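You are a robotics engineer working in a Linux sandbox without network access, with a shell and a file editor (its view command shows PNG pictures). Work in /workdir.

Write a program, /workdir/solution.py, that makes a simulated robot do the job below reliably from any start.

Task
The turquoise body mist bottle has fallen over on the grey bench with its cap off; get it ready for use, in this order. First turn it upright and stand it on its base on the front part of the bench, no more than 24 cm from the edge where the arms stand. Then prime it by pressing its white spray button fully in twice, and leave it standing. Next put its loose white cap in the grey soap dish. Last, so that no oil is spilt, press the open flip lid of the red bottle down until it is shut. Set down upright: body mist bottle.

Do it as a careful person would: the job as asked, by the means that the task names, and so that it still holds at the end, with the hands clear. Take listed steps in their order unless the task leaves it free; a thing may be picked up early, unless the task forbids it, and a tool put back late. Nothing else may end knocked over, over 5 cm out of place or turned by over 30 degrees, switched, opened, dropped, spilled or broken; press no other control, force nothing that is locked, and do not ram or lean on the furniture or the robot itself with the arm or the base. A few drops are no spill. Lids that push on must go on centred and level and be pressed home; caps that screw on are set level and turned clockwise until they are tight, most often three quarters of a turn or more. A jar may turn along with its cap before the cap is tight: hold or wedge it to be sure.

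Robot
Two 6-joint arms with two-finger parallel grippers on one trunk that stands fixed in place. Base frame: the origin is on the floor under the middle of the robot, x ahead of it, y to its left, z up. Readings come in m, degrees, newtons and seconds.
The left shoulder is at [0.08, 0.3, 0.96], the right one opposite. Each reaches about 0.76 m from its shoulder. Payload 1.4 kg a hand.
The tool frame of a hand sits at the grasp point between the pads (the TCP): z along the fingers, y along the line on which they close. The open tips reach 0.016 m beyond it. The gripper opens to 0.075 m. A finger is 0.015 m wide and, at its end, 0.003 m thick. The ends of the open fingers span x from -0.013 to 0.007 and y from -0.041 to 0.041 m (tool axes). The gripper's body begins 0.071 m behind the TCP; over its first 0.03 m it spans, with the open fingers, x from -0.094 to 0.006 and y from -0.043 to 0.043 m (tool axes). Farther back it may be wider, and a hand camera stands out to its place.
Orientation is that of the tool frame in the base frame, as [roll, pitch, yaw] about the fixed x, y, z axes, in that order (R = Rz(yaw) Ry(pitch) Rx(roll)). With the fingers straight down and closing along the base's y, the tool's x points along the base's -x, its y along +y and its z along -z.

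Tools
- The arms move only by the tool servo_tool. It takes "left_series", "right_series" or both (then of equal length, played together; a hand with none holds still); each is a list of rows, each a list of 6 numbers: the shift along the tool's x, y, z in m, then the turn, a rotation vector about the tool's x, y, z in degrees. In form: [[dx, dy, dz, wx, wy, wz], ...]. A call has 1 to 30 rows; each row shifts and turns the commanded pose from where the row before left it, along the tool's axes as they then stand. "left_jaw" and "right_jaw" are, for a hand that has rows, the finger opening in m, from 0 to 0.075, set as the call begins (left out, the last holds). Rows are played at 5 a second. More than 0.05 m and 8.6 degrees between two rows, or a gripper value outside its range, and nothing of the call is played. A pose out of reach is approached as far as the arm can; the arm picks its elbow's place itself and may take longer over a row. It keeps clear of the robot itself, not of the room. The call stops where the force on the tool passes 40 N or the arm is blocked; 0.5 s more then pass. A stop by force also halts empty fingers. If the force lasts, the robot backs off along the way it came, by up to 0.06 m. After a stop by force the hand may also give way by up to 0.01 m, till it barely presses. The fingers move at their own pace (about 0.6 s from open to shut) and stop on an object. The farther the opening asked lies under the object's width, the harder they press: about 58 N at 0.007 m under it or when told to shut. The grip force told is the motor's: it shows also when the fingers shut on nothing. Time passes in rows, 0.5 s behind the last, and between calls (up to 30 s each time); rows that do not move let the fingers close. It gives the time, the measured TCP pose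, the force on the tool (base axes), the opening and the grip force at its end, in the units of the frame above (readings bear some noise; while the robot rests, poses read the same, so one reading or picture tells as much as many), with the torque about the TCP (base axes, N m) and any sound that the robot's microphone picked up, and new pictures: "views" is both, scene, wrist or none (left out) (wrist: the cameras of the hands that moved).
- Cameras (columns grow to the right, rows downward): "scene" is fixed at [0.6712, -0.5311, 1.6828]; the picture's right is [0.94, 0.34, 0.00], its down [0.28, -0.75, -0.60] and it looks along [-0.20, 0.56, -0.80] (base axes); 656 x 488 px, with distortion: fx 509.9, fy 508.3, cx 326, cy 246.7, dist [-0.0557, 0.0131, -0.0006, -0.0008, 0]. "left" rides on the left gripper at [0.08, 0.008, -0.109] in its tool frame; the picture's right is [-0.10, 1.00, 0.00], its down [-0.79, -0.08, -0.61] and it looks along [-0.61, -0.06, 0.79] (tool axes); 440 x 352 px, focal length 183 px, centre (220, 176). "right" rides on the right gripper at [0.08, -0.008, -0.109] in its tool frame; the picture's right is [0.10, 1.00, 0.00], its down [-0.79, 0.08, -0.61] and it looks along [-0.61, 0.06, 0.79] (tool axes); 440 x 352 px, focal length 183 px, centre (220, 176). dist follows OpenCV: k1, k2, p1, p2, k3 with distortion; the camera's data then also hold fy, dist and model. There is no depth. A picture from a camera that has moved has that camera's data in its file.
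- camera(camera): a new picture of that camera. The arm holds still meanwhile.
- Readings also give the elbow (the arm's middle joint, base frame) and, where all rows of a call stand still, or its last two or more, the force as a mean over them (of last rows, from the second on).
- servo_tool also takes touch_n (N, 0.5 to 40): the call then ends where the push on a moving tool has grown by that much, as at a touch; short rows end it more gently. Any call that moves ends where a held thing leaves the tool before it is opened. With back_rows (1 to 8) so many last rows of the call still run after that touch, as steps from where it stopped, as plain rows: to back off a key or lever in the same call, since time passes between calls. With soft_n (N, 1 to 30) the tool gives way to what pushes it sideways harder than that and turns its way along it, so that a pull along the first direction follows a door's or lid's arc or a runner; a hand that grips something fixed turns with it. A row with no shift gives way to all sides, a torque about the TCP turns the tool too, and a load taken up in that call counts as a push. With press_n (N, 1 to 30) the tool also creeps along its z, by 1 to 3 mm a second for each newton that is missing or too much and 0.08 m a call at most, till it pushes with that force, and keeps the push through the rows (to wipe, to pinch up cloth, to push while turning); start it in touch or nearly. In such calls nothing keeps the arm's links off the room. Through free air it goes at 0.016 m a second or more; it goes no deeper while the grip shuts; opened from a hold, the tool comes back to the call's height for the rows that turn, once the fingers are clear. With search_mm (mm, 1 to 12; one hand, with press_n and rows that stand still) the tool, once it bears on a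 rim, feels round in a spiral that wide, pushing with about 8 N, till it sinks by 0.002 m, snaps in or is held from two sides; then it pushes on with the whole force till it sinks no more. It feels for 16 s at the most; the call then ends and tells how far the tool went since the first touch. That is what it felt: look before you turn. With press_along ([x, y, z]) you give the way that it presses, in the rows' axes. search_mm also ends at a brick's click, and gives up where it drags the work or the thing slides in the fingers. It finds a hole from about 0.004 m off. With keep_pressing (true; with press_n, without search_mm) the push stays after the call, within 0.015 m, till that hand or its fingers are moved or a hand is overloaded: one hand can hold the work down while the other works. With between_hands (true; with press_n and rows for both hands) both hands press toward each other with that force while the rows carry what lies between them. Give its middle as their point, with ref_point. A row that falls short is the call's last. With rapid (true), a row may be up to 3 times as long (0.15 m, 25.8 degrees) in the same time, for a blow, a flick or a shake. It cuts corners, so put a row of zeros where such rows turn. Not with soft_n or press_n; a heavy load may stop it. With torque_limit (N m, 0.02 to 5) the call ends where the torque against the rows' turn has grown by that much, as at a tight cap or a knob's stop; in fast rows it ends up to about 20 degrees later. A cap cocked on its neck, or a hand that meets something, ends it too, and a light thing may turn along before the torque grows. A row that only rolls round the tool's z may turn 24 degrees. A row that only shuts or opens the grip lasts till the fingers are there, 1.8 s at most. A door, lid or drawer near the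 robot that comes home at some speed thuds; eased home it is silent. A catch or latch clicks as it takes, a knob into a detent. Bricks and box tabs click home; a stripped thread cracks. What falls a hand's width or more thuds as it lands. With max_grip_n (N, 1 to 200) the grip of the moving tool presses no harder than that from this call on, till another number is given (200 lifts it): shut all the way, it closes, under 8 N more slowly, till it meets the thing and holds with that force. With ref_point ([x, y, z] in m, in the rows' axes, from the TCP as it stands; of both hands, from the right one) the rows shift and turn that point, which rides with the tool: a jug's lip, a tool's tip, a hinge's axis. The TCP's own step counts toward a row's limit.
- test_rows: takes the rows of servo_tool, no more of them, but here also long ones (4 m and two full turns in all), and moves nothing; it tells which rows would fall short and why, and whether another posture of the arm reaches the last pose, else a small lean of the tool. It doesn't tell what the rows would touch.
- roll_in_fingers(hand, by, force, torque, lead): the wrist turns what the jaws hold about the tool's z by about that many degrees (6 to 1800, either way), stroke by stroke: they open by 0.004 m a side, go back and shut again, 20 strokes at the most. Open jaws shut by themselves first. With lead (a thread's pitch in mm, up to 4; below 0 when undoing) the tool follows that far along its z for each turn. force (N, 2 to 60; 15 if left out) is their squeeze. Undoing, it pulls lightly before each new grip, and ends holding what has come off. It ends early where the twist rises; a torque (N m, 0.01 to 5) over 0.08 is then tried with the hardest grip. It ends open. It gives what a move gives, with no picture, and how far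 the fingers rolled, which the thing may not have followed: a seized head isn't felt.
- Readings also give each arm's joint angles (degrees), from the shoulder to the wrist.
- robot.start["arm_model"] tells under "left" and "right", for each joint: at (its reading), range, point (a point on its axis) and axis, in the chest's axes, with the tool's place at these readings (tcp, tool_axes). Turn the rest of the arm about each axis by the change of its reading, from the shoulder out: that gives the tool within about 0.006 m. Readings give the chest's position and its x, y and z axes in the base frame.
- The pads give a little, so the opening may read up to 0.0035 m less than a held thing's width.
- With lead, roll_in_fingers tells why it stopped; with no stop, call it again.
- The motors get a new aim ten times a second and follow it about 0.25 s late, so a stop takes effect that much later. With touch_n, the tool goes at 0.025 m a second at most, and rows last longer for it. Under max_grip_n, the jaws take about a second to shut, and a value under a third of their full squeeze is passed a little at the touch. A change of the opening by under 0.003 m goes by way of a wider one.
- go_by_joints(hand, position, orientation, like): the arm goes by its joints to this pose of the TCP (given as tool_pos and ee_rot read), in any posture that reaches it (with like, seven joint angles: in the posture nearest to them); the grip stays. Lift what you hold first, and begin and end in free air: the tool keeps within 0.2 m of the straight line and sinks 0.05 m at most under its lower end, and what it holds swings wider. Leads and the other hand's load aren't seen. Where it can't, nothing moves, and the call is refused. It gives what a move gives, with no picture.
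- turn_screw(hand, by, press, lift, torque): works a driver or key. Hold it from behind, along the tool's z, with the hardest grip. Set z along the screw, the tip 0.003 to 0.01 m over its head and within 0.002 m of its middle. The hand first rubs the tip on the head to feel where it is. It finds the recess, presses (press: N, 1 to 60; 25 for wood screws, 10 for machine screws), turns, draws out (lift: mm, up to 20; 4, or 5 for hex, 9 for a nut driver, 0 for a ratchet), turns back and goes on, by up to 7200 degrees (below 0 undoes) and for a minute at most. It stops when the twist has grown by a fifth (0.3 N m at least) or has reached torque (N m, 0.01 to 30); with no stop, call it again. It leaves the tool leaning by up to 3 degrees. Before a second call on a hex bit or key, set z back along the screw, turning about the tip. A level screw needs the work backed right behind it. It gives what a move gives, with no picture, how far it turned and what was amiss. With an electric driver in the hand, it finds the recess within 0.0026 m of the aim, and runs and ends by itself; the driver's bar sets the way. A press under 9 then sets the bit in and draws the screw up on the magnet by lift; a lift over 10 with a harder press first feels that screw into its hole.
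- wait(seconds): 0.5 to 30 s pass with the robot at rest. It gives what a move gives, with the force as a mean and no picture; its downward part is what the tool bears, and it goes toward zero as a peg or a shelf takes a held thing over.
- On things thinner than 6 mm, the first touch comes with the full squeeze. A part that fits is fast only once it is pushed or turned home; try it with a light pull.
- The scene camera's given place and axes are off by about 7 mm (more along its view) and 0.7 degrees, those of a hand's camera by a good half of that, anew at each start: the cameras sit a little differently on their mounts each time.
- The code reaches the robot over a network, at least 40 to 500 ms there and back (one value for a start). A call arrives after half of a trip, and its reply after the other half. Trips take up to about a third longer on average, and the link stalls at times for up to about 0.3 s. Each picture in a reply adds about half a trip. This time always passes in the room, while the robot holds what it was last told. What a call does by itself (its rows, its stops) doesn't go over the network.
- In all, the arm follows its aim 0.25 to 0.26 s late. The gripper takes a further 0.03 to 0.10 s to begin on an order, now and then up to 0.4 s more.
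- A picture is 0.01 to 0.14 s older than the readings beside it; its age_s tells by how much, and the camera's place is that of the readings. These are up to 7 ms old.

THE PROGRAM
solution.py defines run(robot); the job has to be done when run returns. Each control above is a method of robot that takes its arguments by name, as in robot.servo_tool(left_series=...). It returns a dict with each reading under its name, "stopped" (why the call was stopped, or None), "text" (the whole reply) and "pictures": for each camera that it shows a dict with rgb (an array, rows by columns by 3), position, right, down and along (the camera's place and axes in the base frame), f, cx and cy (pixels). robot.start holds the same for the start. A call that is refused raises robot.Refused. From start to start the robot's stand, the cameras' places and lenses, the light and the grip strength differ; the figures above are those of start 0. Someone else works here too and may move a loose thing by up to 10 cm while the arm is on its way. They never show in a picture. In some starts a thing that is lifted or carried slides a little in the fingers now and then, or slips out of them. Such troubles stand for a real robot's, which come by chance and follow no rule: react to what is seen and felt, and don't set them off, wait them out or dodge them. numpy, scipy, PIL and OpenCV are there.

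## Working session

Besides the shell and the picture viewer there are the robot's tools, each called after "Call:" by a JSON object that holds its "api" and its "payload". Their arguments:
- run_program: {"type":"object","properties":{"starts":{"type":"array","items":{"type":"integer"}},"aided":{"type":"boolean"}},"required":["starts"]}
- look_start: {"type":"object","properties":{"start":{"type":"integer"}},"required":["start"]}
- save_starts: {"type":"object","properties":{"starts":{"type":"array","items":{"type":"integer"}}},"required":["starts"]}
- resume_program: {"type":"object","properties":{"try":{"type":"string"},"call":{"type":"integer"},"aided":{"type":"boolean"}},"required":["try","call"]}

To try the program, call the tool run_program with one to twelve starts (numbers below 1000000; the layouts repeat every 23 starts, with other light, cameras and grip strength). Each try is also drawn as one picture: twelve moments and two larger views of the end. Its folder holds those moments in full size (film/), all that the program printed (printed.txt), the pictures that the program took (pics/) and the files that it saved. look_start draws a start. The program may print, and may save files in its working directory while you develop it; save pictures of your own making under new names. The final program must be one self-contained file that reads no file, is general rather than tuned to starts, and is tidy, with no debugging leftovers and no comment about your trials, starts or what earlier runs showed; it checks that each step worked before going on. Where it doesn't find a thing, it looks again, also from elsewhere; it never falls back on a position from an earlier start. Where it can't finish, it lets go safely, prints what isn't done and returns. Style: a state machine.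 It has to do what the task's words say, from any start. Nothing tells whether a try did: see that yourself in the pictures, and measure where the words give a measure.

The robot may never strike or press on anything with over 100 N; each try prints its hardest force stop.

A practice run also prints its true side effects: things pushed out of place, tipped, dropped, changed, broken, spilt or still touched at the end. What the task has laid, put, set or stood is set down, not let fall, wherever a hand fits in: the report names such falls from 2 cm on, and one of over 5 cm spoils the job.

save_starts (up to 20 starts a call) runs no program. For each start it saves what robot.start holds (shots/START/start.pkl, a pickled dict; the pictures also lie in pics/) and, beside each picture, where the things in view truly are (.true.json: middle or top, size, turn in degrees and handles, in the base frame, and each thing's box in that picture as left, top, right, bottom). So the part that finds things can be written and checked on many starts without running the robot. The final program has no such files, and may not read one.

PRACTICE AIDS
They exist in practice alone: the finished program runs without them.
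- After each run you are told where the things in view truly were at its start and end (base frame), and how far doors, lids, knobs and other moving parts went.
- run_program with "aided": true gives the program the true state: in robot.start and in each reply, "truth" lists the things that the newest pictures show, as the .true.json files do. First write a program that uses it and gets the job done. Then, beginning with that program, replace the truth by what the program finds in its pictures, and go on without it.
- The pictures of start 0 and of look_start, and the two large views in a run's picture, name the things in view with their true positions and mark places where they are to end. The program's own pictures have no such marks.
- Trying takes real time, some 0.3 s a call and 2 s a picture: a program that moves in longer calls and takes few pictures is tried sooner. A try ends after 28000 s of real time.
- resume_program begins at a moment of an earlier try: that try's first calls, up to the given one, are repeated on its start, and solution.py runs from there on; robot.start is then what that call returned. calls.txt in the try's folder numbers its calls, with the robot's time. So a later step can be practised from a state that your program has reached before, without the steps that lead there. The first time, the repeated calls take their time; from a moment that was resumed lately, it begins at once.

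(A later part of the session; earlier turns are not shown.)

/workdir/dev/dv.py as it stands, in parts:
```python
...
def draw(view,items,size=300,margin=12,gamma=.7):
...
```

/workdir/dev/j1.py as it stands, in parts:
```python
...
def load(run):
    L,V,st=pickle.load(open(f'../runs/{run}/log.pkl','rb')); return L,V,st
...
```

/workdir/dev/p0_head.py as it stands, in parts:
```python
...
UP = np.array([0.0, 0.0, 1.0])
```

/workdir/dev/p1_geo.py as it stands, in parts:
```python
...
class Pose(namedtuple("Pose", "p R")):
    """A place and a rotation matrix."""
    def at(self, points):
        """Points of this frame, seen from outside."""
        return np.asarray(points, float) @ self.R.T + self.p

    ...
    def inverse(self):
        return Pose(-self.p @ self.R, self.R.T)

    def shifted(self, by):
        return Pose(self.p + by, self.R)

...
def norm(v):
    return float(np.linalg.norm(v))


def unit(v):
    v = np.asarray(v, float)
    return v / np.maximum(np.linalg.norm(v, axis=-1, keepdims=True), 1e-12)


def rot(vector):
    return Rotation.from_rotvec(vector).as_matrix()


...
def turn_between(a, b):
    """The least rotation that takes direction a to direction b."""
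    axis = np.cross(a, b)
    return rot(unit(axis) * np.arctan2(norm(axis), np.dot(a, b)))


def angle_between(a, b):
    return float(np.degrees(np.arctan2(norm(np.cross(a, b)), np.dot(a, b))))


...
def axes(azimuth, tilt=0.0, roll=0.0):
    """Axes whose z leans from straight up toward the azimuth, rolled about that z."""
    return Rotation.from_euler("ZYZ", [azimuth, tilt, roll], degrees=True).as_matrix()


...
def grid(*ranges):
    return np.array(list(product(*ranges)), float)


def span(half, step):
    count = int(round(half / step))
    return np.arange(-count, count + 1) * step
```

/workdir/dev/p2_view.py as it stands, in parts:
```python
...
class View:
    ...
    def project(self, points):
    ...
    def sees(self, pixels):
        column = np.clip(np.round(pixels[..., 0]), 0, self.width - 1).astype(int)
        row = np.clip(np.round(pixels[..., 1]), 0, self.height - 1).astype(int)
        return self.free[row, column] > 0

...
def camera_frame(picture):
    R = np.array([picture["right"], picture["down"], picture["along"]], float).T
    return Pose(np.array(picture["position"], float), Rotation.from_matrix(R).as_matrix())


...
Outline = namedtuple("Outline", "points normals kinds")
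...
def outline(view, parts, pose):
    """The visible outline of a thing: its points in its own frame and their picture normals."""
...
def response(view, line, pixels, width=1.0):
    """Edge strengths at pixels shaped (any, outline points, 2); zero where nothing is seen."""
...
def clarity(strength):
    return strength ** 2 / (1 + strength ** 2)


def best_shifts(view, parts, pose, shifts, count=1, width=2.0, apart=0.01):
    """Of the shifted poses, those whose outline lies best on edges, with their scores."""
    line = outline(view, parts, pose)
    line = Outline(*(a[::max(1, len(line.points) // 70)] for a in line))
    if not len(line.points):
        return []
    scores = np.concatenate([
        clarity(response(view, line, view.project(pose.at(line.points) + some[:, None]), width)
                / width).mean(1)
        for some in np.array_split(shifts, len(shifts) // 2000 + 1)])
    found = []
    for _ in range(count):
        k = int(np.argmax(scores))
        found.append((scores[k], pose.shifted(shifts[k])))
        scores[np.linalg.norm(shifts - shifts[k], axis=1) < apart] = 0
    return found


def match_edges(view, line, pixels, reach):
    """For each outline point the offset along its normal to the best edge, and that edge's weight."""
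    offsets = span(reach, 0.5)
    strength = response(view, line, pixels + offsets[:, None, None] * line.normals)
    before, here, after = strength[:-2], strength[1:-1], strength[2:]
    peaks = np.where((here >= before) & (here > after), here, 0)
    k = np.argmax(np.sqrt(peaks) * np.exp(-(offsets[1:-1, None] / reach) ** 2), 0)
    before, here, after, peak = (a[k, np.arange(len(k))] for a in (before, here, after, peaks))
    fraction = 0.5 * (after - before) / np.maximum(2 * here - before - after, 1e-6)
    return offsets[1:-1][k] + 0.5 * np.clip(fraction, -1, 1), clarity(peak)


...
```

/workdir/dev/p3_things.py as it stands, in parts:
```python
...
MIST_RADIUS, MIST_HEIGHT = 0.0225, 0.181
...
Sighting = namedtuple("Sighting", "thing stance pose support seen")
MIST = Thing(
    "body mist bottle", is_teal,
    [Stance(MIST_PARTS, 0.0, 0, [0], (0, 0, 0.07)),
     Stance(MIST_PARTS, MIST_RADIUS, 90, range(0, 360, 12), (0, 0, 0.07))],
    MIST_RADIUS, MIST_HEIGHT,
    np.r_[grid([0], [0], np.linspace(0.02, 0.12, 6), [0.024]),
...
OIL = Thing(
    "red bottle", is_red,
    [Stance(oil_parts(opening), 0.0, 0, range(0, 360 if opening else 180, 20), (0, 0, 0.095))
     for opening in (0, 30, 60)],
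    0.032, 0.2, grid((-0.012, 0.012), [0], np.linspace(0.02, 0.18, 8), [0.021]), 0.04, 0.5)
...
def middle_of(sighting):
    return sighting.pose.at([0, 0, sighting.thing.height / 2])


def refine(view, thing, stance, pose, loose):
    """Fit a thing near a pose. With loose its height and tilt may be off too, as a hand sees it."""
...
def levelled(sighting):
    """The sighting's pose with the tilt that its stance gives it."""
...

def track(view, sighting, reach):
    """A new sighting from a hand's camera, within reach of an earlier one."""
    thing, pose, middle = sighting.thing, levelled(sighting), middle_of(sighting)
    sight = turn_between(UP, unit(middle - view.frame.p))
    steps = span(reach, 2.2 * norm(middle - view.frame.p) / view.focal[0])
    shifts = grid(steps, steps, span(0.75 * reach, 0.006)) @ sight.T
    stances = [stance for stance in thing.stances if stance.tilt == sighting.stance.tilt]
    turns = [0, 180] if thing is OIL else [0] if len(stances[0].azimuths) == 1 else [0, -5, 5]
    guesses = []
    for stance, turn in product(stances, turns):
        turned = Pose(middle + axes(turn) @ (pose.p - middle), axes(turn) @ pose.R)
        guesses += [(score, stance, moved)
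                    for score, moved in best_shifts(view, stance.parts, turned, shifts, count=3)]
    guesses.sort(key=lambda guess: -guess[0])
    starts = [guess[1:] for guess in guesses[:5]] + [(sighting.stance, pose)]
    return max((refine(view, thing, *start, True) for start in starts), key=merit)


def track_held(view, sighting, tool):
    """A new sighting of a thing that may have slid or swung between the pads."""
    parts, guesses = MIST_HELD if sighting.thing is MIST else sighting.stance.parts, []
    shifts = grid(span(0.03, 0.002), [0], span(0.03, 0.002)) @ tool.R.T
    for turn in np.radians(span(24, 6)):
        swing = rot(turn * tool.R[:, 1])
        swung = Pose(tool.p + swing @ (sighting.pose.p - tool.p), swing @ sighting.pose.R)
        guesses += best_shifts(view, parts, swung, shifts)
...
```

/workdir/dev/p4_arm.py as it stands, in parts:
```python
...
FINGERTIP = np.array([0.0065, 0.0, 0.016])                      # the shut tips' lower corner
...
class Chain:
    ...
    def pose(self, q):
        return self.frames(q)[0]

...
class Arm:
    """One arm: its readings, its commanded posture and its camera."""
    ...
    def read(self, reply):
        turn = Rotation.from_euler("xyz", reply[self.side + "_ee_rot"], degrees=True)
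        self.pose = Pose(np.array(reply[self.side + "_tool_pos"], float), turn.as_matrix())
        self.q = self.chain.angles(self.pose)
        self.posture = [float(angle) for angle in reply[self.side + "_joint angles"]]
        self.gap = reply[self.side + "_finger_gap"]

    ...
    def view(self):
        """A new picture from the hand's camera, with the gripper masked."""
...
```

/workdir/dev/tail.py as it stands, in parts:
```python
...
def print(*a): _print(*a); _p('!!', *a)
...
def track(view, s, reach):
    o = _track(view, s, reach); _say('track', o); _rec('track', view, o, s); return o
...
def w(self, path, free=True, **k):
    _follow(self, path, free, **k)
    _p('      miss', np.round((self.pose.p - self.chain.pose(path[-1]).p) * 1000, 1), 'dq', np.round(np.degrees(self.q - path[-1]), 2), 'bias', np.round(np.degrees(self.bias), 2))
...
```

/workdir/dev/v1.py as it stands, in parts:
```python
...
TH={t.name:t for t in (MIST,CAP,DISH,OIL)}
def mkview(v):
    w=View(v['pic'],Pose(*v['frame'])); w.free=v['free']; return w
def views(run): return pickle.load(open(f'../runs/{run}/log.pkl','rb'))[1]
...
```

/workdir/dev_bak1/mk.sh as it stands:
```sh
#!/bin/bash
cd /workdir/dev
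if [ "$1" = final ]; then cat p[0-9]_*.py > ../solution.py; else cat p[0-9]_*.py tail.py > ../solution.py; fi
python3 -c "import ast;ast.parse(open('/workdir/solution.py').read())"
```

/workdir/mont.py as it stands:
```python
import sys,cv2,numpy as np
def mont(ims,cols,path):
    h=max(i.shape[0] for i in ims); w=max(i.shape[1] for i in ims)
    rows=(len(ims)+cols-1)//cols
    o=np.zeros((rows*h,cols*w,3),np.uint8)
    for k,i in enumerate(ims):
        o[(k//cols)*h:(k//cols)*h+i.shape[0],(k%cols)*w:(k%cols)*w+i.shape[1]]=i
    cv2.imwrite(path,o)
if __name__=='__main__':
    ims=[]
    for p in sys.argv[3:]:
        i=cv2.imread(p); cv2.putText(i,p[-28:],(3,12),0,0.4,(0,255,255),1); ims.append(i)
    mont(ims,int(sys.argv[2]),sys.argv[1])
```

```bash
cd /workdir/dev; sed -n 1,45p p5_plan.py; cat tail.py; cat mk.sh; cat ../sm.py; cat ../dg.sh; ls /workdir /workdir/runs /workdir/dev
```

```text
# ---------------------------------------------------------------- planning

STANDOFF = 0.09         # from where a hand first looks at what it is to take
HOVER = 0.035           # the height of a carried thing over the place where it is to go
PRESS_STANDOFF = 0.06   # from where it first looks at what it is to press
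PRESS_WAIT = 0.016      # how high the fingers wait over it
LID_JAW = 0.005         # an opening that makes the fingers' underside wider
PRESS_FORCE = 17.5      # N on the spray button
LID_FORCE = 6.0         # N on the lid, at the most


# How a hand is to meet a thing: its tool's poses in the thing's frame, at first and at last, its
# opening, and for a thing that it takes, the state that brings that thing to its place.
Plan = namedtuple("Plan", "arm standoff tool jaw state")


def plan_of(arm, pose, standoff, tool, jaw, state=None):
    return Plan(arm, pose.inverse() @ standoff, pose.inverse() @ tool, jaw, state)


def aimed(plan, sighting, share):
    """The tool's pose at this share of the way from its standoff to the thing as it is now seen."""
    pose = Pose(np.zeros(3), levelled(sighting).R)
    pose = pose.shifted(sighting.pose.at(plan.tool.p) - pose.at(plan.tool.p))
    return pose @ plan.standoff.toward(plan.tool, share)


class Room:
    """What is known to stand on the bench."""

    def __init__(self):
        self.edge, self.level = None, BENCH_Z
        self.offset = np.zeros(3)
        self.things = {}
        self.clutter = np.zeros((0, 4))

    def note_clutter(self, view):
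        points = grid(np.arange(self.edge + 0.03, 1.0, 0.025), span(0.6, 0.025), [BENCH_Z + 0.03])
        pixels = view.project(points)
        found = points[is_clutter(view.colours(pixels)) & view.sees(pixels)]
        self.clutter = np.c_[found - 0.01 * UP, np.full(len(found), 0.03)]

    def shift(self, by):


# ---- dev only
import pickle as _pk, time as _tm
np.set_printoptions(precision=4, suppress=True, linewidth=200)
_F = open('dbg.txt', 'w'); _print = print
def _p(*a): _print(*a, file=_F, flush=True)
def print(*a): _print(*a); _p('!!', *a)
_LOG = []; _T = {}; _VIEWS = []
_N = {MIST.name: 'body mist bottle', CAP.name: 'spray cap', DISH.name: 'soap dish', OIL.name: 'hair oil bottle'}
def _truth(r):
    for t in r.get('truth') or []: _T[t['name']] = t
def _brief():
    o = ''
    for k, n in (('M', 'body mist bottle'), ('C', 'spray cap'), ('R', 'hair oil bottle'), ('D', 'soap dish')):
        if n in _T: o += ' %s%s t%s' % (k, [round(1000 * x) for x in _T[n]['centre']], _T[n].get('tilt'))
    for k, n in (('b', 'body mist spray button'), ('l', 'hair oil flip lid')):
        if n in _T: o += ' %s=%s' % (k, _T[n].get('now'))
    return o.replace(', ', ',')
class _Proxy:
    def __init__(s, r): s.r = r; s.start = r.start; s.Refused = r.Refused; s.n = 0; _truth(r.start)
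    def __getattr__(s, name):
        def call(**k):
            import sys
            f = sys._getframe(1); chain = []
            while f and f.f_code.co_name != '_run': chain.append(f.f_code.co_name); f = f.f_back
            r = getattr(s.r, name)(**k); s.n += 1; _truth(r)
            where = '/'.join([c for c in chain[::-1] if c not in ('play', 'follow', 'w', 'run')])
            _LOG.append((s.n, where, name, k, {a: b for a, b in r.items() if a != 'pictures'}, dict(_T)))
            if name == 'servo_tool':
                side = 'left' if 'left_series' in k else 'right'
                _p('%3d t%.0f %s %s n%d %s g%.1f %s %s|%s' % (s.n, r['t'], where, side[0], len(k[side + '_series']), np.round(np.array(r[side + '_tool_pos']) * 1000, 1), 1000 * r[side + '_finger_gap'], r.get('heard') or '', r['stopped'] or '', _brief()))
            elif name == 'camera': _P[0] = (s.n, r['pictures']); _PICS[s.n] = r['pictures']
            return r
        return call
_P = [None]; _PICS = {}
def _say(tag, s):
    t = _T.get(_N[s.thing.name]); e = ''
    if t:
        c = s.pose.at([0, 0, {MIST.name: .081, CAP.name: .0245, DISH.name: .012, OIL.name: .0815}[s.thing.name]]); e = np.round((c - t['centre']) * 1000, 1)
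    _p('    %s %s st%d sup%.2f seen%.2f p%s tilt%.1f az%.0f err%s' % (tag, s.thing.name, [x is s.stance for x in s.thing.stances].index(True), s.support, s.seen, np.round(s.pose.p * 1000), angle_between(s.pose.R[:, 2], UP), azimuth_of(s.pose.R[:, 2 if s.stance.tilt else 0]), e))
def _rec(tag, view, s, before=None):
    _VIEWS.append(dict(tag=tag, n=_P[0][0], pic=list(_P[0][1].values())[0], frame=tuple(view.frame), free=view.free, thing=s.thing.name, stance=[x is s.stance for x in s.thing.stances].index(True), pose=tuple(s.pose), sup=s.support, before=before and tuple(before.pose), truth=dict(_T)))
_track, _held, _search, _follow = track, track_held, search, Arm.follow
def track(view, s, reach):
    o = _track(view, s, reach); _say('track', o); _rec('track', view, o, s); return o
def track_held(view, s, tool):
    o = _held(view, s, tool); _say('held', o); _rec('held', view, o, s)
    _p('      slid', np.round((tool.local(o.pose.p) - tool.local(s.pose.p)) * 1000, 1), 'swung %.1f' % angle_between(o.pose.R[:, 2], s.pose.R[:, 2])); return o
def search(view, thing, loose=False):
    o = _search(view, thing, loose)
    if o: _say('search', o[0]); _rec('search', view, o[0])
    return o
def w(self, path, free=True, **k):
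    _follow(self, path, free, **k)
    _p('      miss', np.round((self.pose.p - self.chain.pose(path[-1]).p) * 1000, 1), 'dq', np.round(np.degrees(self.q - path[-1]), 2), 'bias', np.round(np.degrees(self.bias), 2))
Arm.follow = w
_lo, _hs = lid_opening, hinge_seen
def lid_opening(view, b):
    o = _lo(view, b); _p('    opening', o[0], 'corner', np.round(o[1].at(lid_corner(o[0])) * 1000, 1)); return o
def hinge_seen(view, p):
    o = _hs(view, p); _p('    hinge', np.round(o * 1000, 1)); _rec('hinge', view, Sighting(OIL, OIL.stances[0], p.shifted(o - p.at(HINGE)), 0, 0)); return o
_ONLY = ONLY_STEPS
if _ONLY:
    _steps = Job.steps
    Job.steps = lambda s: [x for i, x in enumerate(_steps(s)) if i in _ONLY]
_run0 = run
def _run(robot):
    try: _run0(_Proxy(robot))
    finally: _pk.dump((_LOG, _VIEWS, robot.start, _PICS), open('log.pkl', 'wb')); _p('cpu', _tm.process_time())
run = _run
#!/bin/bash
cd /workdir/dev
if [ "$1" = final ]; then cat p[0-9]_*.py > ../solution.py; else (cat p[0-9]_*.py; sed "s/ONLY_STEPS/[$1]/" tail.py) > ../solution.py; fi
python3 -c "import ast;ast.parse(open('/workdir/solution.py').read())"
#!/usr/bin/env python3
"""sm.py NNN : one summary per start of an aided run"""
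import sys,glob,pickle,re,numpy as np
for d in sorted(glob.glob('/workdir/runs/%s_*'%sys.argv[1])):
    L,V,st,P=pickle.load(open(d+'/log.pkl','rb')); o=[]; mt=0; rt=0; b=[]; lid=[]
    for n,where,name,k,r,T in L:
        M=T.get('body mist bottle',{}); R=T.get('hair oil bottle',{})
        if 'prime' in where: mt=max(mt,M.get('tilt',0))
        if 'shut_lid' in where: rt=max(rt,R.get('tilt',0))
        if 'press_button/push' in where: b.append('%.1f%s'%(1000*T.get('body mist spray button',{}).get('now',0),'c' if r.get('heard') else ''))
        if where.endswith('press_button'): b.append('|')
        if name=='servo_tool' and ('shut_lid/trace' in where or 'press_lid' in where or where=='shut_lid/glide'): lid.append('%.0f%s'%(T.get('hair oil flip lid',{}).get('now',-1),'c' if r.get('heard') else ''))
        if where.endswith('let_go/grip'):
            nm='spray cap' if 'cap' in where else 'body mist bottle'; A=prev.get(nm); B=T.get(nm)
            if A and B: o.append('%s rel t%s->t%s d%s'%(nm[:5],A['tilt'],B['tilt'],np.round((np.array(B['centre'])-A['centre'])*1000).astype(int).tolist()))
        prev=T
    C=T.get('spray cap'); D=T.get('soap dish')
    sup=[v['sup'] for v in V if v['tag']=='track']
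    print(d[14:],'; '.join(o),'| cap-dish',C and D and np.round((np.array(C['centre'])-D['centre'])*1000).astype(int).tolist(),'| btn',' '.join(b),'mt',mt,'| lid',' '.join(lid),'rt',rt,'| minsup %.2f'%min(sup or [0]))
#!/bin/bash
# dg.sh run [keep letters]  compact debug
K=${2:-MCRD}
python3 - "$1" "$K" <<'P'
import sys,re
K=sys.argv[2]; out=[]
for l in open(sys.argv[1]+'/dbg.txt'):
    l=l.rstrip()
    for k in 'MCRD':
        if k not in K: l=re.sub(r' %s\[[-0-9,]*\] t\S+'%k,'',l)
    if 'M' not in K: l=re.sub(r' b=\S+','',l)
    if 'R' not in K: l=re.sub(r' l=\S+','',l)
    if l.startswith('      miss'):
        out[-1]+=' '+(l if 'q' in K else l.split(' dq')[0]).strip(); continue
    out.append(l)
print('\n'.join(re.sub(r' +',' ',x).replace('[ ','[') for x in out))
P
/workdir:
crops.py
dev
dev_bak1
dg.sh
mont.py
pics
pr.sh
runs
shots
sm.py
solution.py
start0
tmp

/workdir/dev:
a1.py
a2.py
a3.py
a4.py
c1.py
c2.py
dv.py
e1.py
e2.py
e3.py
e4.py
e5.py
e6.py
exp_base.py
f1.py
f2.py
g1.py
g2.py
g3.py
g4.py
h1.py
h2.py
h3.py
j1.py
j2.py
k1.py
k2.py
k3.py
kin.py
mk.sh
model.py
p0_head.py
p1_geo.py
p2_view.py
p3_things.py
p4_arm.py
p5_plan.py
p6_job.py
shape.json
t1.py
t2.py
t3.py
t4.py
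tail.py
v1.py
v2.py
v3.py
v4.py
v5.py
x_block.py
x_press.py

/workdir/runs:
003_start0
004_start0
005_start0
006_start0
007_start1
008_start0
008_start1
008_start2
009_start0
010_start0
010_start1
010_start2
011_start2
012_start0
012_start1
013_start0
013_start1
014_start0
014_start1
014_start2
015_start0
016_start1
017_start1
018_start2
018_start3
018_start4
018_start5
018_start6
018_start7
```

```bash
cd /workdir; ./sm.py 018; ./dg.sh runs/018_start3 M | grep -n -i "prime" -A3 | head -60; ls runs/018_start3 runs/018_start3/film; cat runs/018_start3/printed.txt
```

```text
018_start2 body  rel t3->t0 d[4, -1, -1]; spray rel t1->t5 d[0, -1, 0] | cap-dish [6, -2, 28] | btn -0.0 3.7c 5.0 | 0.5 2.6c 4.9 | mt 1 | lid 60 50 50 18 -0c -0 rt 1 | minsup 0.49
018_start3 body  rel t4->t0 d[-3, -4, -1] | cap-dish [-100, 90, 12] | btn 0.0 3.2c -0.0c | mt 90 | lid  rt 0 | minsup 0.50
018_start4 body  rel t8->t0 d[11, -2, -2] | cap-dish [-100, 90, 12] | btn  mt 0 | lid  rt 0 | minsup 0.68
018_start5 body  rel t2->t0 d[0, 3, -1]; spray rel t1->t3 d[2, 0, 0] | cap-dish [11, 1, 28] | btn 0.2 2.9c 4.6 | 1.2 3.7c 4.9 | mt 0 | lid 60 59 56 24 -0c -0 rt 3 | minsup 0.33
018_start6 body  rel t3->t0 d[4, 3, -1]; spray rel t3->t3 d[0, -1, 0] | cap-dish [3, -1, 28] | btn 0.1 3.0c 5.0 | 0.6 2.3c 4.7 | mt 0 | lid 60 58 53 24 -0c -0 rt 1 | minsup 0.52
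018_start7 body  rel t1->t0 d[-1, 0, 0]; body  rel t0->t0 d[0, 0, 0]; body  rel t0->t0 d[0, 0, 0]; body  rel t0->t0 d[0, 0, 0]; body  rel t0->t0 d[0, 0, 0]; body  rel t0->t0 d[0, 0, 0] | cap-dish [-94, 97, 12] | btn 0.9 2.8c 4.2 | 0.4 3.0c 4.4 | mt 0 | lid  rt 0 | minsup 0.51
40: 33 t77 prime/approach/travel l n16 [513.9 275.3 1105.7] g0.0 | M[569,269,931] t0 b=-0.0 miss [-0.5 0.3 -2.4]
41- track body mist bottle st0 sup0.71 seen0.95 p[588. 269. 867.] tilt4.0 az-0 err[13.7 -0.5 16.4]
42: 35 t80 prime/close_in/glide l n7 [527. 270.1 1114.7] g0.0 | M[569,269,931] t0 b=-0.0 miss [-1.5 -0. -0.7]
43: 36 t82 prime/close_in/glide l n8 [547.3 269.3 1097.9] g0.0 | M[569,269,931] t0 b=-0.0 miss [-1.2 0.4 0.6]
44- track body mist bottle st0 sup0.71 seen0.76 p[582. 271. 863.] tilt1.6 az-0 err[10.7 0.4 13. ]
45: 38 t84 prime/close_in/glide l n8 [570.9 267.6 1078. ] g0.0 | M[569,269,931] t0 b=-0.0 miss [-0.7 -0. 1.6]
46- track body mist bottle st0 sup0.69 seen0.78 p[582. 271. 861.] tilt1.8 az-0 err[10.3 1.2 11.2]
47: 40 t87 prime/glide l n8 [572.9 268.1 1063.3] g0.0 | M[569,269,931] t0 b=-0.0 miss [1.5 -1. -2.4]
48: 41 t90 prime/settle l n12 [571.5 268.2 1065.5] g0.0 | M[569,269,931] t0 b=-0.0 miss [0.1 -0.9 -0.2]
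49: 42 t92 prime/glide l n8 [573.9 268.8 1059.7] g0.0 | M[569,269,931] t0 b=-0.0 miss [2.5 -0.3 1. ]
50: 43 t93 prime/press_button/push l n4 [568.6 268.6 1057.7] g0.0 | M[566,269,932] t2 b=0.0
51: 44 t95 prime/press_button/push l n4 [567. 268.8 1052.5] g0.0 click | M[566,269,932] t2 b=0.0032
52: 45 t97 prime/press_button/push l n9 [528.1 271.5 983.2] g0.0 click, thud | M[369,257,22] t90 b=-0.0
53: 46 t99 prime/press_button l n4 [570. 268.7 1055.1] g0.0 | M[369,257,22] t90 b=-0.0
54:!! prime: the spray button did not go fully in
55- 47 t102 recover/draw_back l n12 [544.9 270.2 1113.8] g0.0 | M[369,257,22] t90 b=-0.0 miss [-0.4 0.1 2.3]
56- 48 t107 review/park/travel l n22 [340.4 328.8 929.6] g0.0 | M[369,257,22] t90 b=-0.0 miss [0.4 -1.2 -0.4]
57- search red bottle st2 sup0.65 seen1.00 p[665. -56. 850.] tilt0.3 az1 err[-5.5 4.1 -0.2]
runs/018_start3:
calls.txt
dbg.txt
film
film.png
log.pkl
pics
printed.txt
solution.py

runs/018_start3/film:
00_0s.png
01_169s.png
02_307s.png
03_418s.png
04_466s.png
05_511s.png
06_547s.png
07_563s.png
08_590s.png
09_626s.png
10_642s.png
11_671s.png
prime: the spray button did not go fully in
review: the body mist bottle is not seen
review: the body mist bottle is not seen
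review: the body mist bottle is not seen
review: the body mist bottle is not seen
review: the body mist bottle is not seen
review: the body mist bottle is not seen
review: the body mist bottle is not seen
review: the body mist bottle is not seen
review: the body mist bottle is not seen
review: the body mist bottle is not seen
review: the body mist bottle is not seen
review: the body mist bottle is not seen
review: the body mist bottle is not seen
review: the body mist bottle is not seen
Not done: priming it; putting its cap in the soap dish; shutting the red bottle's lid.
```

```bash
cd /workdir; cat shots/0/pics/*scene*.true.json | python3 -c "import sys,json; d=json.load(sys.stdin); [print(x) for x in (d if isinstance(d,list) else d.get('things',d))]"; cat dev/v1.py; cat dev/x_press.py; cat dev/t3.py
```

```text
{'name': 'body mist bottle', 'centre': [0.549, 0.18, 0.872], 'size': [0.045, 0.045, 0.162], 'yaw': -90.0, 'tilt': 90, 'foot_top_z': [0.846, 0.898], 'box': [351, 191, 428, 227]}
{'name': 'bench front', 'top': [0.598, -0.05, 0.85], 'size': [0.244, 1.52], 'yaw': -180.0}
{'name': 'body mist spray button', 'centre': [0.456, 0.18, 0.872], 'handles': [[0.449, 0.18, 0.872]], 'moves': 'slides', 'axis': [1.0, 0.0, 0.0], 'now': -0.0, 'shut_open': [0.0, 0.005], 'box': [342, 192, 351, 200]}
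{'name': 'spray cap', 'centre': [0.57, -0.16, 0.874], 'size': [0.033, 0.032, 0.049], 'yaw': -180.0, 'tilt': 0, 'foot_top_z': [0.85, 0.899], 'box': [335, 335, 356, 364]}
{'name': 'soap dish', 'centre': [0.67, -0.25, 0.862], 'size': [0.125, 0.09, 0.024], 'yaw': -180.0, 'tilt': 0, 'foot_top_z': [0.85, 0.874], 'box': [344, 385, 428, 455]}
{'name': 'hair oil flip lid', 'centre': [0.67, -0.047, 1.031], 'handles': [[0.67, -0.057, 1.045]], 'moves': 'turns', 'axis': [-1.0, 0.0, 0.0], 'pivot': [0.67, -0.044, 1.014], 'now': 60.0, 'shut_open': [0.0, 150.0], 'box': [416, 256, 447, 272]}
{'name': 'soap sliver', 'centre': [0.67, -0.25, 0.863], 'size': [0.062, 0.034, 0.006], 'yaw': -174.0, 'tilt': 0, 'foot_top_z': [0.859, 0.866], 'box': [366, 408, 405, 432]}
{'name': 'hair oil bottle', 'centre': [0.67, -0.06, 0.932], 'size': [0.062, 0.034, 0.163], 'yaw': 0.0, 'tilt': 0, 'foot_top_z': [0.85, 1.013], 'box': [401, 267, 444, 334]}
{'name': 'top bench drawer', 'centre': [0.727, 0.452, 0.729], 'handles': [[0.482, 0.452, 0.746]], 'moves': 'slides', 'axis': [-1.0, 0.0, 0.0], 'now': -0.0, 'shut_open': [0.0, 0.475]}
{'name': 'rolled towel', 'centre': [0.619, -0.385, 0.513], 'size': [0.24, 0.095, 0.086], 'yaw': -87.0, 'tilt': 0, 'foot_top_z': [0.469, 0.556]}
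from dv import *
TH={t.name:t for t in (MIST,CAP,DISH,OIL)}
def mkview(v):
    w=View(v['pic'],Pose(*v['frame'])); w.free=v['free']; return w
def views(run): return pickle.load(open(f'../runs/{run}/log.pkl','rb'))[1]
if __name__=='__main__':
    ims=[]
    for a in sys.argv[2:]:
        run,sel=a.split(':')
        for v in views(run):
            if (str(v['n']) in sel.split(',') or sel in v['thing']) and v['pic']['rgb'].shape[1]==440:
                th=TH[v['thing']]; im=draw(mkview(v),[(th.stances[v['stance']].parts,Pose(*v['pose']))],size=int(sys.argv[1]),margin=25)
                cv2.putText(im,'%s %d %s %.2f'%(run[:3]+run[9:],v['n'],v['tag'],v['sup']),(3,14),0,.5,(0,255,255)); ims.append(im)
    mont(ims,min(len(ims),1700//int(sys.argv[1])),'../tmp/a.png')

def _euler(R): return Rotation.from_matrix(R).as_euler("xyz", degrees=True).tolist()
_PATTERNS = [(3, 1, 1.0), (3, 1, 2.0), (2, 0, 1.0), (1, 0, 2.0), (3, 6, 2.0), (3, 1, 1.0)]
def _sync(arm):
    p0 = arm.pose.p
    r = arm.robot.go_by_joints(hand=arm.side, position=arm.pose.p.tolist(), orientation=_euler(arm.pose.R))
    arm.goal = arm.aim = arm.q; arm.read(r); arm.bias = np.zeros(6)
    _p('SYNC moved', np.round((arm.pose.p - p0) * 1000, 1), r['t'])
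def _prime(self):
    plan = self.approach(MIST, lambda bottle: plan_press(self.arms, bottle, self.room))
    self.close_in(plan, MIST)
    arm = plan.arm
    while _PATTERNS:
        rows, hold, step = _PATTERNS.pop(0)
        _sync(arm)
        bottle = self.look_closely(arm.view(), MIST, 0.012)
        R = arm.chain.pose(arm.goal).R
        touch = Pose(bottle.pose.at([0, 0, MIST_HEIGHT]) - R @ FINGERTIP, R)
        arm.glide(touch.shifted(0.007 * UP), 0.003)
        arm.settle(touch.shifted(0.007 * UP), -UP)
        arm.glide(touch, 0.002, free=False)
        rest, before = arm.aim, 10.0
        _p('PATTERN', rows, hold, step)
        try:
            arm.push(rest, np.linspace(0, 10, 7)[1:])
            for f in np.arange(10 + step, 22.1, step):
                arm.play([rest + arm.chain.lead(rest, x) for x in list(np.linspace(before, f, rows + 1)[1:]) + [f] * hold]); before = f
                c = arm.chain.pose(arm.aim)
                _p('   F%.0f lag %.0f mm %.1f deg' % (f, 1000 * norm(c.p - arm.pose.p), np.degrees(norm(rotvec(c.R @ arm.pose.R.T)))), np.round(np.degrees(arm.aim - arm.q)[1:4], 1))
            arm.play([rest])
        except Setback as e:
            _p('   STOP at', f)
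        arm.draw_back(PRESS_WAIT * UP)
    self.presses = 2
    return self.review
_prime.__name__ = 'prime'
Job.prime = _prime
from dv import *
for run in sys.argv[1:]:
    L,V,st,*_=pickle.load(open(f'../runs/{run}/log.pkl','rb')); print(run)
    def P(r,s): return Pose(np.array(r[s+'_tool_pos']),Rotation.from_euler('xyz',r[s+'_ee_rot'],degrees=True).as_matrix())
    C={s:P(st,s) for s in ('left','right')}; ch={s:Chain(st,s) for s in C}; t=0
    for n,where,name,k,r,T in L:
        if name!='servo_tool': continue
        s='left' if 'left_series' in k else 'right'
        for row in k[s+'_series']: C[s]=C[s]@Pose(np.array(row[:3]),rot(np.radians(row[3:])))
        m=P(r,s)
        if 'press_button' in where or ('prime/approach' in where):
            print(n,where[-12:],'lag mm',((C[s].p-m.p)*1000).round(0),'deg %.1f'%np.degrees(norm(rotvec(C[s].R@m.R.T))),'dq',np.degrees(ch[s].angles(C[s])-ch[s].angles(m)).round(1),'q',np.degrees(ch[s].angles(m)).round(0),'F',r[s+'_contact_force'],T['body mist spray button']['now'],'STOP' if r['stopped'] else '')
        if r['stopped']: C[s]=m
```

```bash
cd /workdir/dev; cat dv.py; cat > t5.py <<'E'
from dv import *
import glob
for d in sorted(glob.glob('../runs/01[48]_*'))+['../runs/017_start1']:
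    L,V,st,*_=pickle.load(open(d+'/log.pkl','rb'))
    def P(r,s): return Pose(np.array(r[s+'_tool_pos']),Rotation.from_euler('xyz',r[s+'_ee_rot'],degrees=True).as_matrix())
    class R: start=st
    a=Arm(R,'left'); g=a.pose.inverse()@camera_frame(st['pictures']['left'])
    print(d[8:],'mount corr (cam axes)',((a.mount.p-g.p)@g.R*1000).round(1))
    line=''
    for n,where,name,k,r,T in L:
        if name!='servo_tool' or 'left_series' not in k: continue
        v=[x for x in V if x['n']<n and x['thing']==MIST.name]
        if not v: continue
        b=Pose(*v[-1]['pose']).at([0,0,MIST_HEIGHT]); M=T['body mist bottle']
        if 'press_button/push' in where or where=='prime/glide':
            t=(P(r,'left').at(FINGERTIP)-b)*1000
            if t[2]<3.5: line+=' (%.1f,%.1f,%.1f|b%.1f t%d)'%(*t,1000*T['body mist spray button']['now'],M['tilt'])
        if where.endswith('press_button'): print('   tilt%.0f'%angle_between(P(r,'left').R[:,2],-UP),line); line=''
E
python3 t5.py
```

```text
import pickle,json,glob,sys,os
sys.path.append('/workdir')
from mont import mont
for f in sorted(glob.glob('/workdir/dev/p[0-9]_*.py')): exec(compile(open(f).read(),f,'exec'))
np.set_printoptions(precision=4,suppress=True,linewidth=170)
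def shot(s):
    T={}
    for c in ['scene','left','right']:
        for t in json.load(open(f'/workdir/shots/{s}/pics/000_{c}.true.json'))['things']: T.setdefault(t['name'],t)
    return pickle.load(open(f'/workdir/shots/{s}/start.pkl','rb')),T
def draw(view,items,size=300,margin=12,gamma=.7):
    L=[(outline(view,parts,pose),pose) for parts,pose in items]
    px=np.concatenate([view.project(p.at(l.points)) for l,p in L]); ok=view.sees(px)
    q=px[ok] if ok.any() else px
    c=(q.min(0)+q.max(0))/2; h=np.ptp(q,axis=0).max()/2+margin; k=size/2/h
    M=np.array([[k,0,size/2-k*c[0]],[0,k,size/2-k*c[1]]])
    im=cv2.warpAffine((255*np.clip(view.rgb[...,::-1]/255,0,1)**gamma).astype(np.uint8),M,(size,size),flags=cv2.INTER_CUBIC)
    for u,o in zip(px,ok): cv2.circle(im,tuple(int(a) for a in np.round((u-c)*k+size/2)),1,(0,255,0) if o else (255,0,255),-1)
    return im
def true_pose(T,n):
    t=T[n]; c=np.array(t['centre'])
    if n=='body mist bottle':
        R=axes(180,90) if t['tilt']>45 else np.eye(3); return Pose(c-R[:,2]*.081,R)
    return Pose(np.r_[c[:2],t['foot_top_z'][0]],axes(t['yaw']))
014_start0 mount corr (cam axes) [3.7 3.3 3.6]
   tilt34  (-31.5,-7.9,1.2|b1.0 t0) (-33.5,-8.4,-1.8|b2.7 t0) (-33.6,-9.3,-5.0|b5.0 t0) (-33.9,-8.9,-5.8|b5.0 t0)
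   tilt34  (0.8,-0.1,2.8|b-0.0 t0) (-0.9,-0.3,0.9|b0.2 t0) (-1.3,-0.9,-2.9|b2.7 t0) (-2.4,-0.6,-5.8|b4.7 t0) (-2.5,-0.9,-6.8|b5.0 t0)
014_start1 mount corr (cam axes) [-4.3  4.6  1.9]
   tilt43  (-0.4,1.0,3.3|b-0.0 t0) (1.5,-0.1,2.8|b-0.0 t0) (0.1,0.2,-0.6|b1.1 t0) (-2.5,0.4,-4.4|b2.9 t1) (-2.8,0.0,-7.5|b4.6 t0)
   tilt45  (0.7,0.0,2.5|b-0.0 t0) (-0.0,1.0,-1.0|b1.3 t0) (-3.3,0.3,-5.6|b3.6 t1) (-5.2,-0.4,-7.9|b5.0 t1) (-7.2,-0.4,-8.5|b5.0 t2)
   tilt46  (0.2,-0.5,2.6|b-0.0 t0) (-1.1,-0.3,-0.4|b0.5 t0) (-4.4,-0.6,-6.0|b3.8 t1)
   tilt44  (-0.2,-0.4,2.4|b-0.0 t0) (1.0,-0.1,2.7|b-0.0 t0) (-0.6,0.3,-0.9|b0.9 t0) (-3.1,-0.1,-5.8|b3.4 t0) (-5.1,-0.2,-8.4|b5.0 t1) (-5.1,-0.4,-9.0|b5.0 t1)
014_start2 mount corr (cam axes) [-3.1 -0.7  4.7]
018_start2 mount corr (cam axes) [-3.1 -0.7  4.7]
   tilt35  (0.3,-0.3,2.6|b-0.0 t0) (-2.2,-0.2,0.9|b-0.0 t1) (-1.1,-0.7,-4.2|b3.7 t0) (-2.5,0.5,-6.6|b5.0 t0)
   tilt36  (0.4,0.0,2.7|b-0.0 t0) (-0.7,0.6,0.4|b0.5 t0) (-3.3,-0.3,-2.8|b2.6 t1) (-2.4,0.4,-6.6|b4.9 t0)
018_start3 mount corr (cam axes) [0.6 1.5 6.1]
   tilt38  (2.7,-0.3,1.1|b-0.0 t0) (-3.0,-0.5,-1.0|b0.0 t2) (-4.8,-0.2,-6.3|b3.2 t2) (-48.6,2.8,-76.2|b-0.0 t90)
018_start4 mount corr (cam axes) [-0.4 -9.  -2.1]
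018_start5 mount corr (cam axes) [-4.3 -0.1  3.9]
   tilt33  (0.7,-0.5,2.7|b-0.0 t0) (-1.1,-0.7,1.0|b0.2 t0) (-1.6,-0.2,-3.1|b2.9 t0) (-1.9,0.5,-5.5|b4.6 t0)
   tilt34  (0.4,0.6,2.6|b-0.0 t0) (-0.5,1.4,-0.1|b1.2 t0) (-0.9,1.4,-4.1|b3.7 t0) (-2.6,1.4,-6.2|b4.9 t0)
018_start6 mount corr (cam axes) [ 2.5 -3.9  5.6]
   tilt33  (1.8,-0.4,2.0|b-0.0 t0) (-0.2,0.2,0.7|b0.1 t0) (0.2,-0.3,-3.5|b3.0 t0) (-0.9,0.5,-6.5|b5.0 t0)
   tilt34  (0.5,-0.2,2.4|b-0.0 t0) (-0.4,-0.0,0.4|b0.6 t0) (-1.5,0.9,-2.9|b2.3 t0) (-1.7,0.7,-5.9|b4.7 t0)
018_start7 mount corr (cam axes) [ 1.2 -1.7 -5.2]
   tilt45  (0.6,-0.7,2.1|b-0.0 t0) (-2.6,-0.2,-1.3|b0.9 t0) (-5.4,-0.7,-5.7|b2.8 t0) (-5.4,-0.6,-8.1|b4.2 t0)
   tilt45  (1.4,-0.5,2.3|b-0.0 t0) (-0.4,-0.0,-0.3|b0.4 t0) (-3.0,-0.2,-5.1|b3.0 t0) (-3.0,-0.2,-8.3|b4.4 t0)
017_start1 mount corr (cam axes) [-4.3  4.6  1.9]
```

```bash
cd /workdir/dev; cat > t6.py <<'E'
# robustness of track: perturb the prior, compare with the best known fit
from dv import *
from v1 import mkview,TH
from multiprocessing import Pool
import time
def items():
    out=[]
    for d in sorted(glob.glob('../runs/01[48]_*')):
        V=pickle.load(open(d+'/log.pkl','rb'))[1]; cnt=Counter()
        for v in V:
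            key=(v['thing'],v['stance'])
            if v['tag']=='track' and cnt[key]<4 and sys.argv[1] in v['thing']: cnt[key]+=1; out.append((d[8:],v))
    return out
def one(a):
    d,v=a; th=TH[v['thing']]; w=mkview(v); rs=np.random.RandomState(v['n']); st=th.stances[v['stance']]
    ref=Sighting(th,st,Pose(*v['pose']),v['sup'],1); res=[]; t0=time.process_time()
    for k in range(4):
        lean=rot(np.radians(rs.randn(3)*[2.5,2.5,2]))
        w2=copy(w); m=middle_of(ref); w2.frame=Pose(m+lean@(w.frame.p-m),lean@w.frame.R)
        prior=ref._replace(pose=ref.pose.shifted(rs.uniform(-1,1,3)*[.025,.025,.02]))
        o=track(w2,prior,0.04); res.append((1000*norm(middle_of(o)-m),o.support))
    return d,v['n'],v['stance'],v['sup'],res,(time.process_time()-t0)/4
if __name__=='__main__':
    bad=0;N=0;T=[]
    for d,n,st,sup,res,t in Pool(os.cpu_count()).map(one,items()):
        b=sum(e>3 for e,s in res); bad+=b; N+=4; T.append(t)
        if b: print(d,n,'st',st,'sup%.2f'%sup,' '.join('%.0f/%.2f'%r for r in res))
    print('bad',bad,'of',N,'time %.2f'%np.mean(T))
E
nproc; export OMP_NUM_THREADS=1 OPENBLAS_NUM_THREADS=1; time python3 t6.py mist
```

```text
2
014_start0 5 st 1 sup0.20 41/0.27 8/0.19 38/0.27 32/0.31
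014_start0 30 st 0 sup0.42 3/0.66 28/0.28 41/0.34 3/0.66
014_start0 33 st 0 sup0.68 43/0.27 21/0.31 0/0.68 26/0.30
014_start0 35 st 0 sup0.63 48/0.32 52/0.28 0/0.63 0/0.64
014_start0 45 st 0 sup0.66 24/0.29 25/0.29 0/0.65 57/0.31
014_start1 33 st 0 sup0.70 26/0.40 29/0.40 0/0.70 0/0.69
014_start1 50 st 0 sup0.71 30/0.40 0/0.71 0/0.71 0/0.71
014_start2 8 st 1 sup0.69 0/0.69 0/0.69 6/0.44 0/0.69
014_start2 31 st 0 sup0.65 0/0.65 0/0.65 41/0.41 0/0.66
014_start2 41 st 0 sup0.63 0/0.63 1/0.64 0/0.63 37/0.33
014_start2 46 st 0 sup0.65 1/0.65 0/0.65 36/0.33 40/0.42
018_start2 10 st 1 sup0.69 0/0.69 0/0.69 0/0.69 15/0.36
018_start2 34 st 0 sup0.49 24/0.70 23/0.70 6/0.45 23/0.70
018_start2 40 st 0 sup0.68 26/0.40 58/0.33 80/0.37 61/0.35
018_start2 43 st 0 sup0.72 14/0.49 0/0.72 0/0.72 23/0.41
018_start3 10 st 1 sup0.50 6/0.69 6/0.70 6/0.70 6/0.69
018_start3 37 st 0 sup0.71 0/0.71 0/0.71 29/0.34 15/0.37
018_start3 39 st 0 sup0.69 49/0.33 44/0.32 0/0.68 3/0.55
018_start5 10 st 1 sup0.68 0/0.68 0/0.68 0/0.68 11/0.38
018_start5 34 st 0 sup0.36 43/0.34 53/0.34 41/0.37 43/0.32
018_start5 40 st 0 sup0.37 39/0.46 17/0.40 51/0.36 72/0.35
018_start5 46 st 0 sup0.42 19/0.68 19/0.67 14/0.40 22/0.43
018_start5 52 st 0 sup0.44 21/0.68 17/0.38 5/0.42 21/0.68
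018_start6 10 st 1 sup0.69 0/0.69 15/0.36 1/0.62 0/0.69
018_start6 35 st 0 sup0.72 21/0.32 24/0.31 22/0.36 61/0.30
018_start6 37 st 0 sup0.70 12/0.41 61/0.32 0/0.70 0/0.69
018_start6 46 st 0 sup0.72 0/0.71 18/0.32 0/0.72 0/0.72
018_start7 34 st 0 sup0.69 0/0.69 0/0.69 11/0.48 0/0.69
bad 69 of 216 time 0.55
real	1m3.543s
user	1m47.911s
sys	0m12.846s
```

```bash
cd /workdir/dev; python3 - <<'E'
s=open('p3_things.py').read()
a=s.index('def track(view'); b=s.index('def track_held')
s=s[:a]+'''def track(view, sighting, reach):
    """A new sighting from a hand's camera, within reach of an earlier one.

    The hand may be turned by some degrees from how it is read, so the thing may seem to lean.
    """
    thing, pose, middle = sighting.thing, levelled(sighting), middle_of(sighting)
    sight = turn_between(UP, unit(middle - view.frame.p))
    steps = span(reach, PX * norm(middle - view.frame.p) / view.focal[0])
    shifts = grid(steps, steps, span(0.75 * reach, DZ)) @ sight.T
    stances = [stance for stance in thing.stances if stance.tilt == sighting.stance.tilt]
    leans = rot(np.radians(grid(LEANS, LEANS, [0])) @ pose.R.T)
    guesses = []
    for stance, turn, lean in product(stances, [0, 180] if thing is OIL else [0], leans):
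        R = lean @ axes(turn)
        turned = Pose(middle + R @ (pose.p - middle), R @ pose.R)
        guesses += [(score, stance, moved)
                    for score, moved in best_shifts(view, stance.parts, turned, shifts, CNT, WID)]
    guesses.sort(key=lambda guess: -guess[0])
    starts = [guess[1:] for guess in guesses[:TOP]] + [(sighting.stance, sighting.pose)]
    return max((refine(view, thing, *start, True) for start in starts), key=merit)

import os
PX, DZ, LEANS, CNT, WID, TOP = eval(os.environ.get('TP', '3,.008,(-4,0,4),2,3,6'))

'''+s[b:]
open('p3_things.py','w').write(s)
E
export OMP_NUM_THREADS=1 OPENBLAS_NUM_THREADS=1
for tp in '3,.008,(-4,0,4),2,3,6' '3,.008,(-4,0,4),2,2,6' '2.2,.006,(0,),5,4,6'; do echo $tp; TP=$tp python3 t6.py mist | tail -1; done
```

```text
3,.008,(-4,0,4),2,3,6
bad 64 of 216 time 0.94
3,.008,(-4,0,4),2,2,6
bad 51 of 216 time 1.18
2.2,.006,(0,),5,4,6
bad 83 of 216 time 0.41
```

```bash
cd /workdir/dev; cat > t7.py <<'E'
from dv import *
from v1 import mkview,TH,views
ims=[]
for run,n in (('018_start6',35),('018_start2',40),('014_start0',45)):
    v=[x for x in views(run) if x['n']==n and x['tag']=='track'][0]; w=mkview(v); P=Pose(*v['pose']); th=MIST; st=th.stances[0]
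    ref=Sighting(th,st,P,0,1); print(run,'tilt',angle_between(P.R[:,2],UP))
    for W in (1.5,2,3):
        sh=grid(span(.03,.002),span(.03,.002),span(.03,.006))
        b=best_shifts(w,st.parts,P,sh,3,W)
        print(W,'true',best_shifts(w,st.parts,P,np.zeros((1,3)),1,W)[0][0].round(2),[(s.round(2),((p.p-P.p)*1000).round()) for s,p in b])
    l=outline(w,st.parts,P); print(Counter(l.kinds))
    ims+= [draw(w,[(st.parts,P)],400,60)]
mont(ims,3,'../tmp/a.png')
E
python3 t7.py
```

```text
018_start6 tilt 3.1782858853889713
1.5 true 0.51 [(np.float64(0.51), array([0., 0., 0.])), (np.float64(0.43), array([ 8.,  0., -6.])), (np.float64(0.4), array([ 14.,  -2., -18.]))]
2 true 0.47 [(np.float64(0.47), array([0., 0., 0.])), (np.float64(0.41), array([ 8.,  0., -6.])), (np.float64(0.39), array([-8.,  0.,  6.]))]
3 true 0.38 [(np.float64(0.38), array([2., 0., 0.])), (np.float64(0.36), array([-6.,  0.,  6.])), (np.float64(0.34), array([ 14.,  -2., -18.]))]
Counter({np.str_('teal'): 106, np.str_('any'): 99})
018_start2 tilt 1.390380353537748
1.5 true 0.45 [(np.float64(0.45), array([0., 0., 0.])), (np.float64(0.43), array([28.,  8., 30.])), (np.float64(0.43), array([28.,  8.,  6.]))]
2 true 0.41 [(np.float64(0.41), array([28.,  8., 30.])), (np.float64(0.41), array([30.,  8.,  6.])), (np.float64(0.41), array([0., 0., 0.]))]
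3 true 0.32 [(np.float64(0.38), array([22.,  4.,  6.])), (np.float64(0.36), array([22., 20., 18.])), (np.float64(0.36), array([30., 22., 12.]))]
Counter({np.str_('teal'): 108, np.str_('any'): 100})
014_start0 tilt 3.2787892152388576
1.5 true 0.48 [(np.float64(0.48), array([0., 0., 0.])), (np.float64(0.39), array([ 8.,  0., -6.])), (np.float64(0.38), array([30.,  4., 12.]))]
2 true 0.44 [(np.float64(0.44), array([0., 0., 0.])), (np.float64(0.37), array([ 8.,  0., -6.])), (np.float64(0.37), array([30.,  4., 12.]))]
3 true 0.35 [(np.float64(0.35), array([0., 0., 0.])), (np.float64(0.34), array([30.,  4., 12.])), (np.float64(0.32), array([20.,  2., 18.]))]
Counter({np.str_('teal'): 106, np.str_('any'): 99})
```

View /workdir/tmp/a.png

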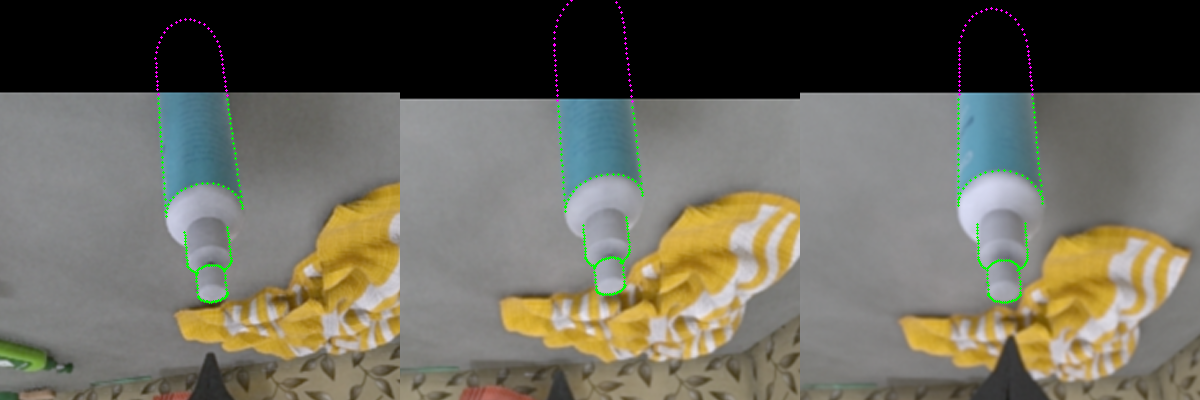

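```bash
cd /workdir/dev; python3 - <<'E'
s=open('p2_view.py').read()
a=s.index('def best_shifts'); b=s.index('def match_edges')
s=s[:a]+'''def best_shifts(view, parts, pose, shifts, count=1, width=2.0, apart=0.01):
    """Of the shifted poses, those whose outline lies best on edges, with their scores.

    Edges of a thing's own colour tell more than others, and must be the stronger for it.
    """
    line = outline(view, parts, pose)
    line = Outline(*(a[::max(1, len(line.points) // 70)] for a in line))
    if not len(line.points):
        return []
    coloured, scores = np.isin(line.kinds, ("teal", "red")), []
    weights = np.where(coloured, CW, 1.0)
    for some in np.array_split(shifts, len(shifts) // 2000 + 1):
        pixels = view.project(pose.at(line.points) + some[:, None])
        clear = clarity(response(view, line, pixels, width) / np.where(coloured, CD, width))
        scores.append(clear @ weights / ((SH + (1 - SH) * view.sees(pixels)) @ weights))
    scores, found = np.concatenate(scores), []
    for _ in range(count):
        k = int(np.argmax(scores))
        found.append((scores[k], pose.shifted(shifts[k])))
        scores[np.linalg.norm(shifts - shifts[k], axis=1) < apart] = 0
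    return found

import os
CW, CD, SH = eval(os.environ.get('TQ', '3,3,.3'))

'''+s[b:]
open('p2_view.py','w').write(s)
s=open('t6.py').read().replace("and cnt[key]<4","and v['sup']>.6 and cnt[key]<3"); open('t6.py','w').write(s)
E
export OMP_NUM_THREADS=1 OPENBLAS_NUM_THREADS=1
for tq in '3,3,.3' '3,4,.6'; do for tp in '3,.008,(-4,0,4),2,2,6' '2.2,.006,(0,),5,2.5,6'; do echo $tq $tp; TQ=$tq TP=$tp python3 t6.py mist | tail -1; done; done
```

```text
3,3,.3 3,.008,(-4,0,4),2,2,6
bad 7 of 176 time 1.31
3,3,.3 2.2,.006,(0,),5,2.5,6
bad 16 of 176 time 0.40
3,4,.6 3,.008,(-4,0,4),2,2,6
bad 12 of 176 time 0.99
3,4,.6 2.2,.006,(0,),5,2.5,6
bad 21 of 176 time 0.38
```

```bash
cd /workdir/dev; export OMP_NUM_THREADS=1 OPENBLAS_NUM_THREADS=1
for tq in '3,3,.3' '4,2.5,.15'; do for tp in '3,.008,(-4,0,4),2,2.5,10' ; do echo $tq $tp; TQ=$tq TP=$tp python3 t6.py mist ; done; done; for t in cap dish red; do TP='3,.008,(-4,0,4),2,2.5,10' python3 t6.py $t; done
```

```text
3,3,.3 3,.008,(-4,0,4),2,2.5,10
014_start0 9 st 1 sup0.71 0/0.71 7/0.52 0/0.71 0/0.71
018_start4 10 st 1 sup0.68 0/0.68 89/0.47 8/0.42 27/0.38
bad 4 of 176 time 1.28
4,2.5,.15 3,.008,(-4,0,4),2,2.5,10
014_start0 9 st 1 sup0.71 0/0.71 7/0.52 0/0.71 0/0.71
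018_start4 10 st 1 sup0.68 0/0.68 89/0.47 48/0.42 27/0.38
018_start4 33 st 0 sup0.75 4/0.75 2/0.75 3/0.75 1/0.75
018_start6 10 st 1 sup0.69 0/0.69 0/0.69 3/0.47 5/0.45
bad 7 of 176 time 1.30
014_start0 58 st 0 sup0.65 0/0.65 70/0.74 0/0.65 0/0.65
014_start1 98 st 0 sup0.71 0/0.71 0/0.71 0/0.71 72/0.66
014_start1 101 st 0 sup0.73 1/0.73 1/0.72 1/0.72 72/0.75
018_start5 95 st 0 sup0.61 65/0.64 63/0.65 57/0.59 3/0.61
018_start5 97 st 0 sup0.68 1/0.68 61/0.69 1/0.68 0/0.68
018_start7 61 st 0 sup0.79 82/0.70 76/0.68 0/0.81 0/0.81
bad 9 of 52 time 1.43
bad 0 of 0 time nan
018_start2 91 st 2 sup0.60 3/0.61 0/0.60 2/0.62 4/0.62
bad 1 of 44 time 9.41
numpy/_core/fromnumeric.py:3860: RuntimeWarning: Mean of empty slice.
  return _methods._mean(a, axis=axis, dtype=dtype,
numpy/_core/_methods.py:144: RuntimeWarning: invalid value encountered in scalar divide
  ret = ret.dtype.type(ret / rcount)
```

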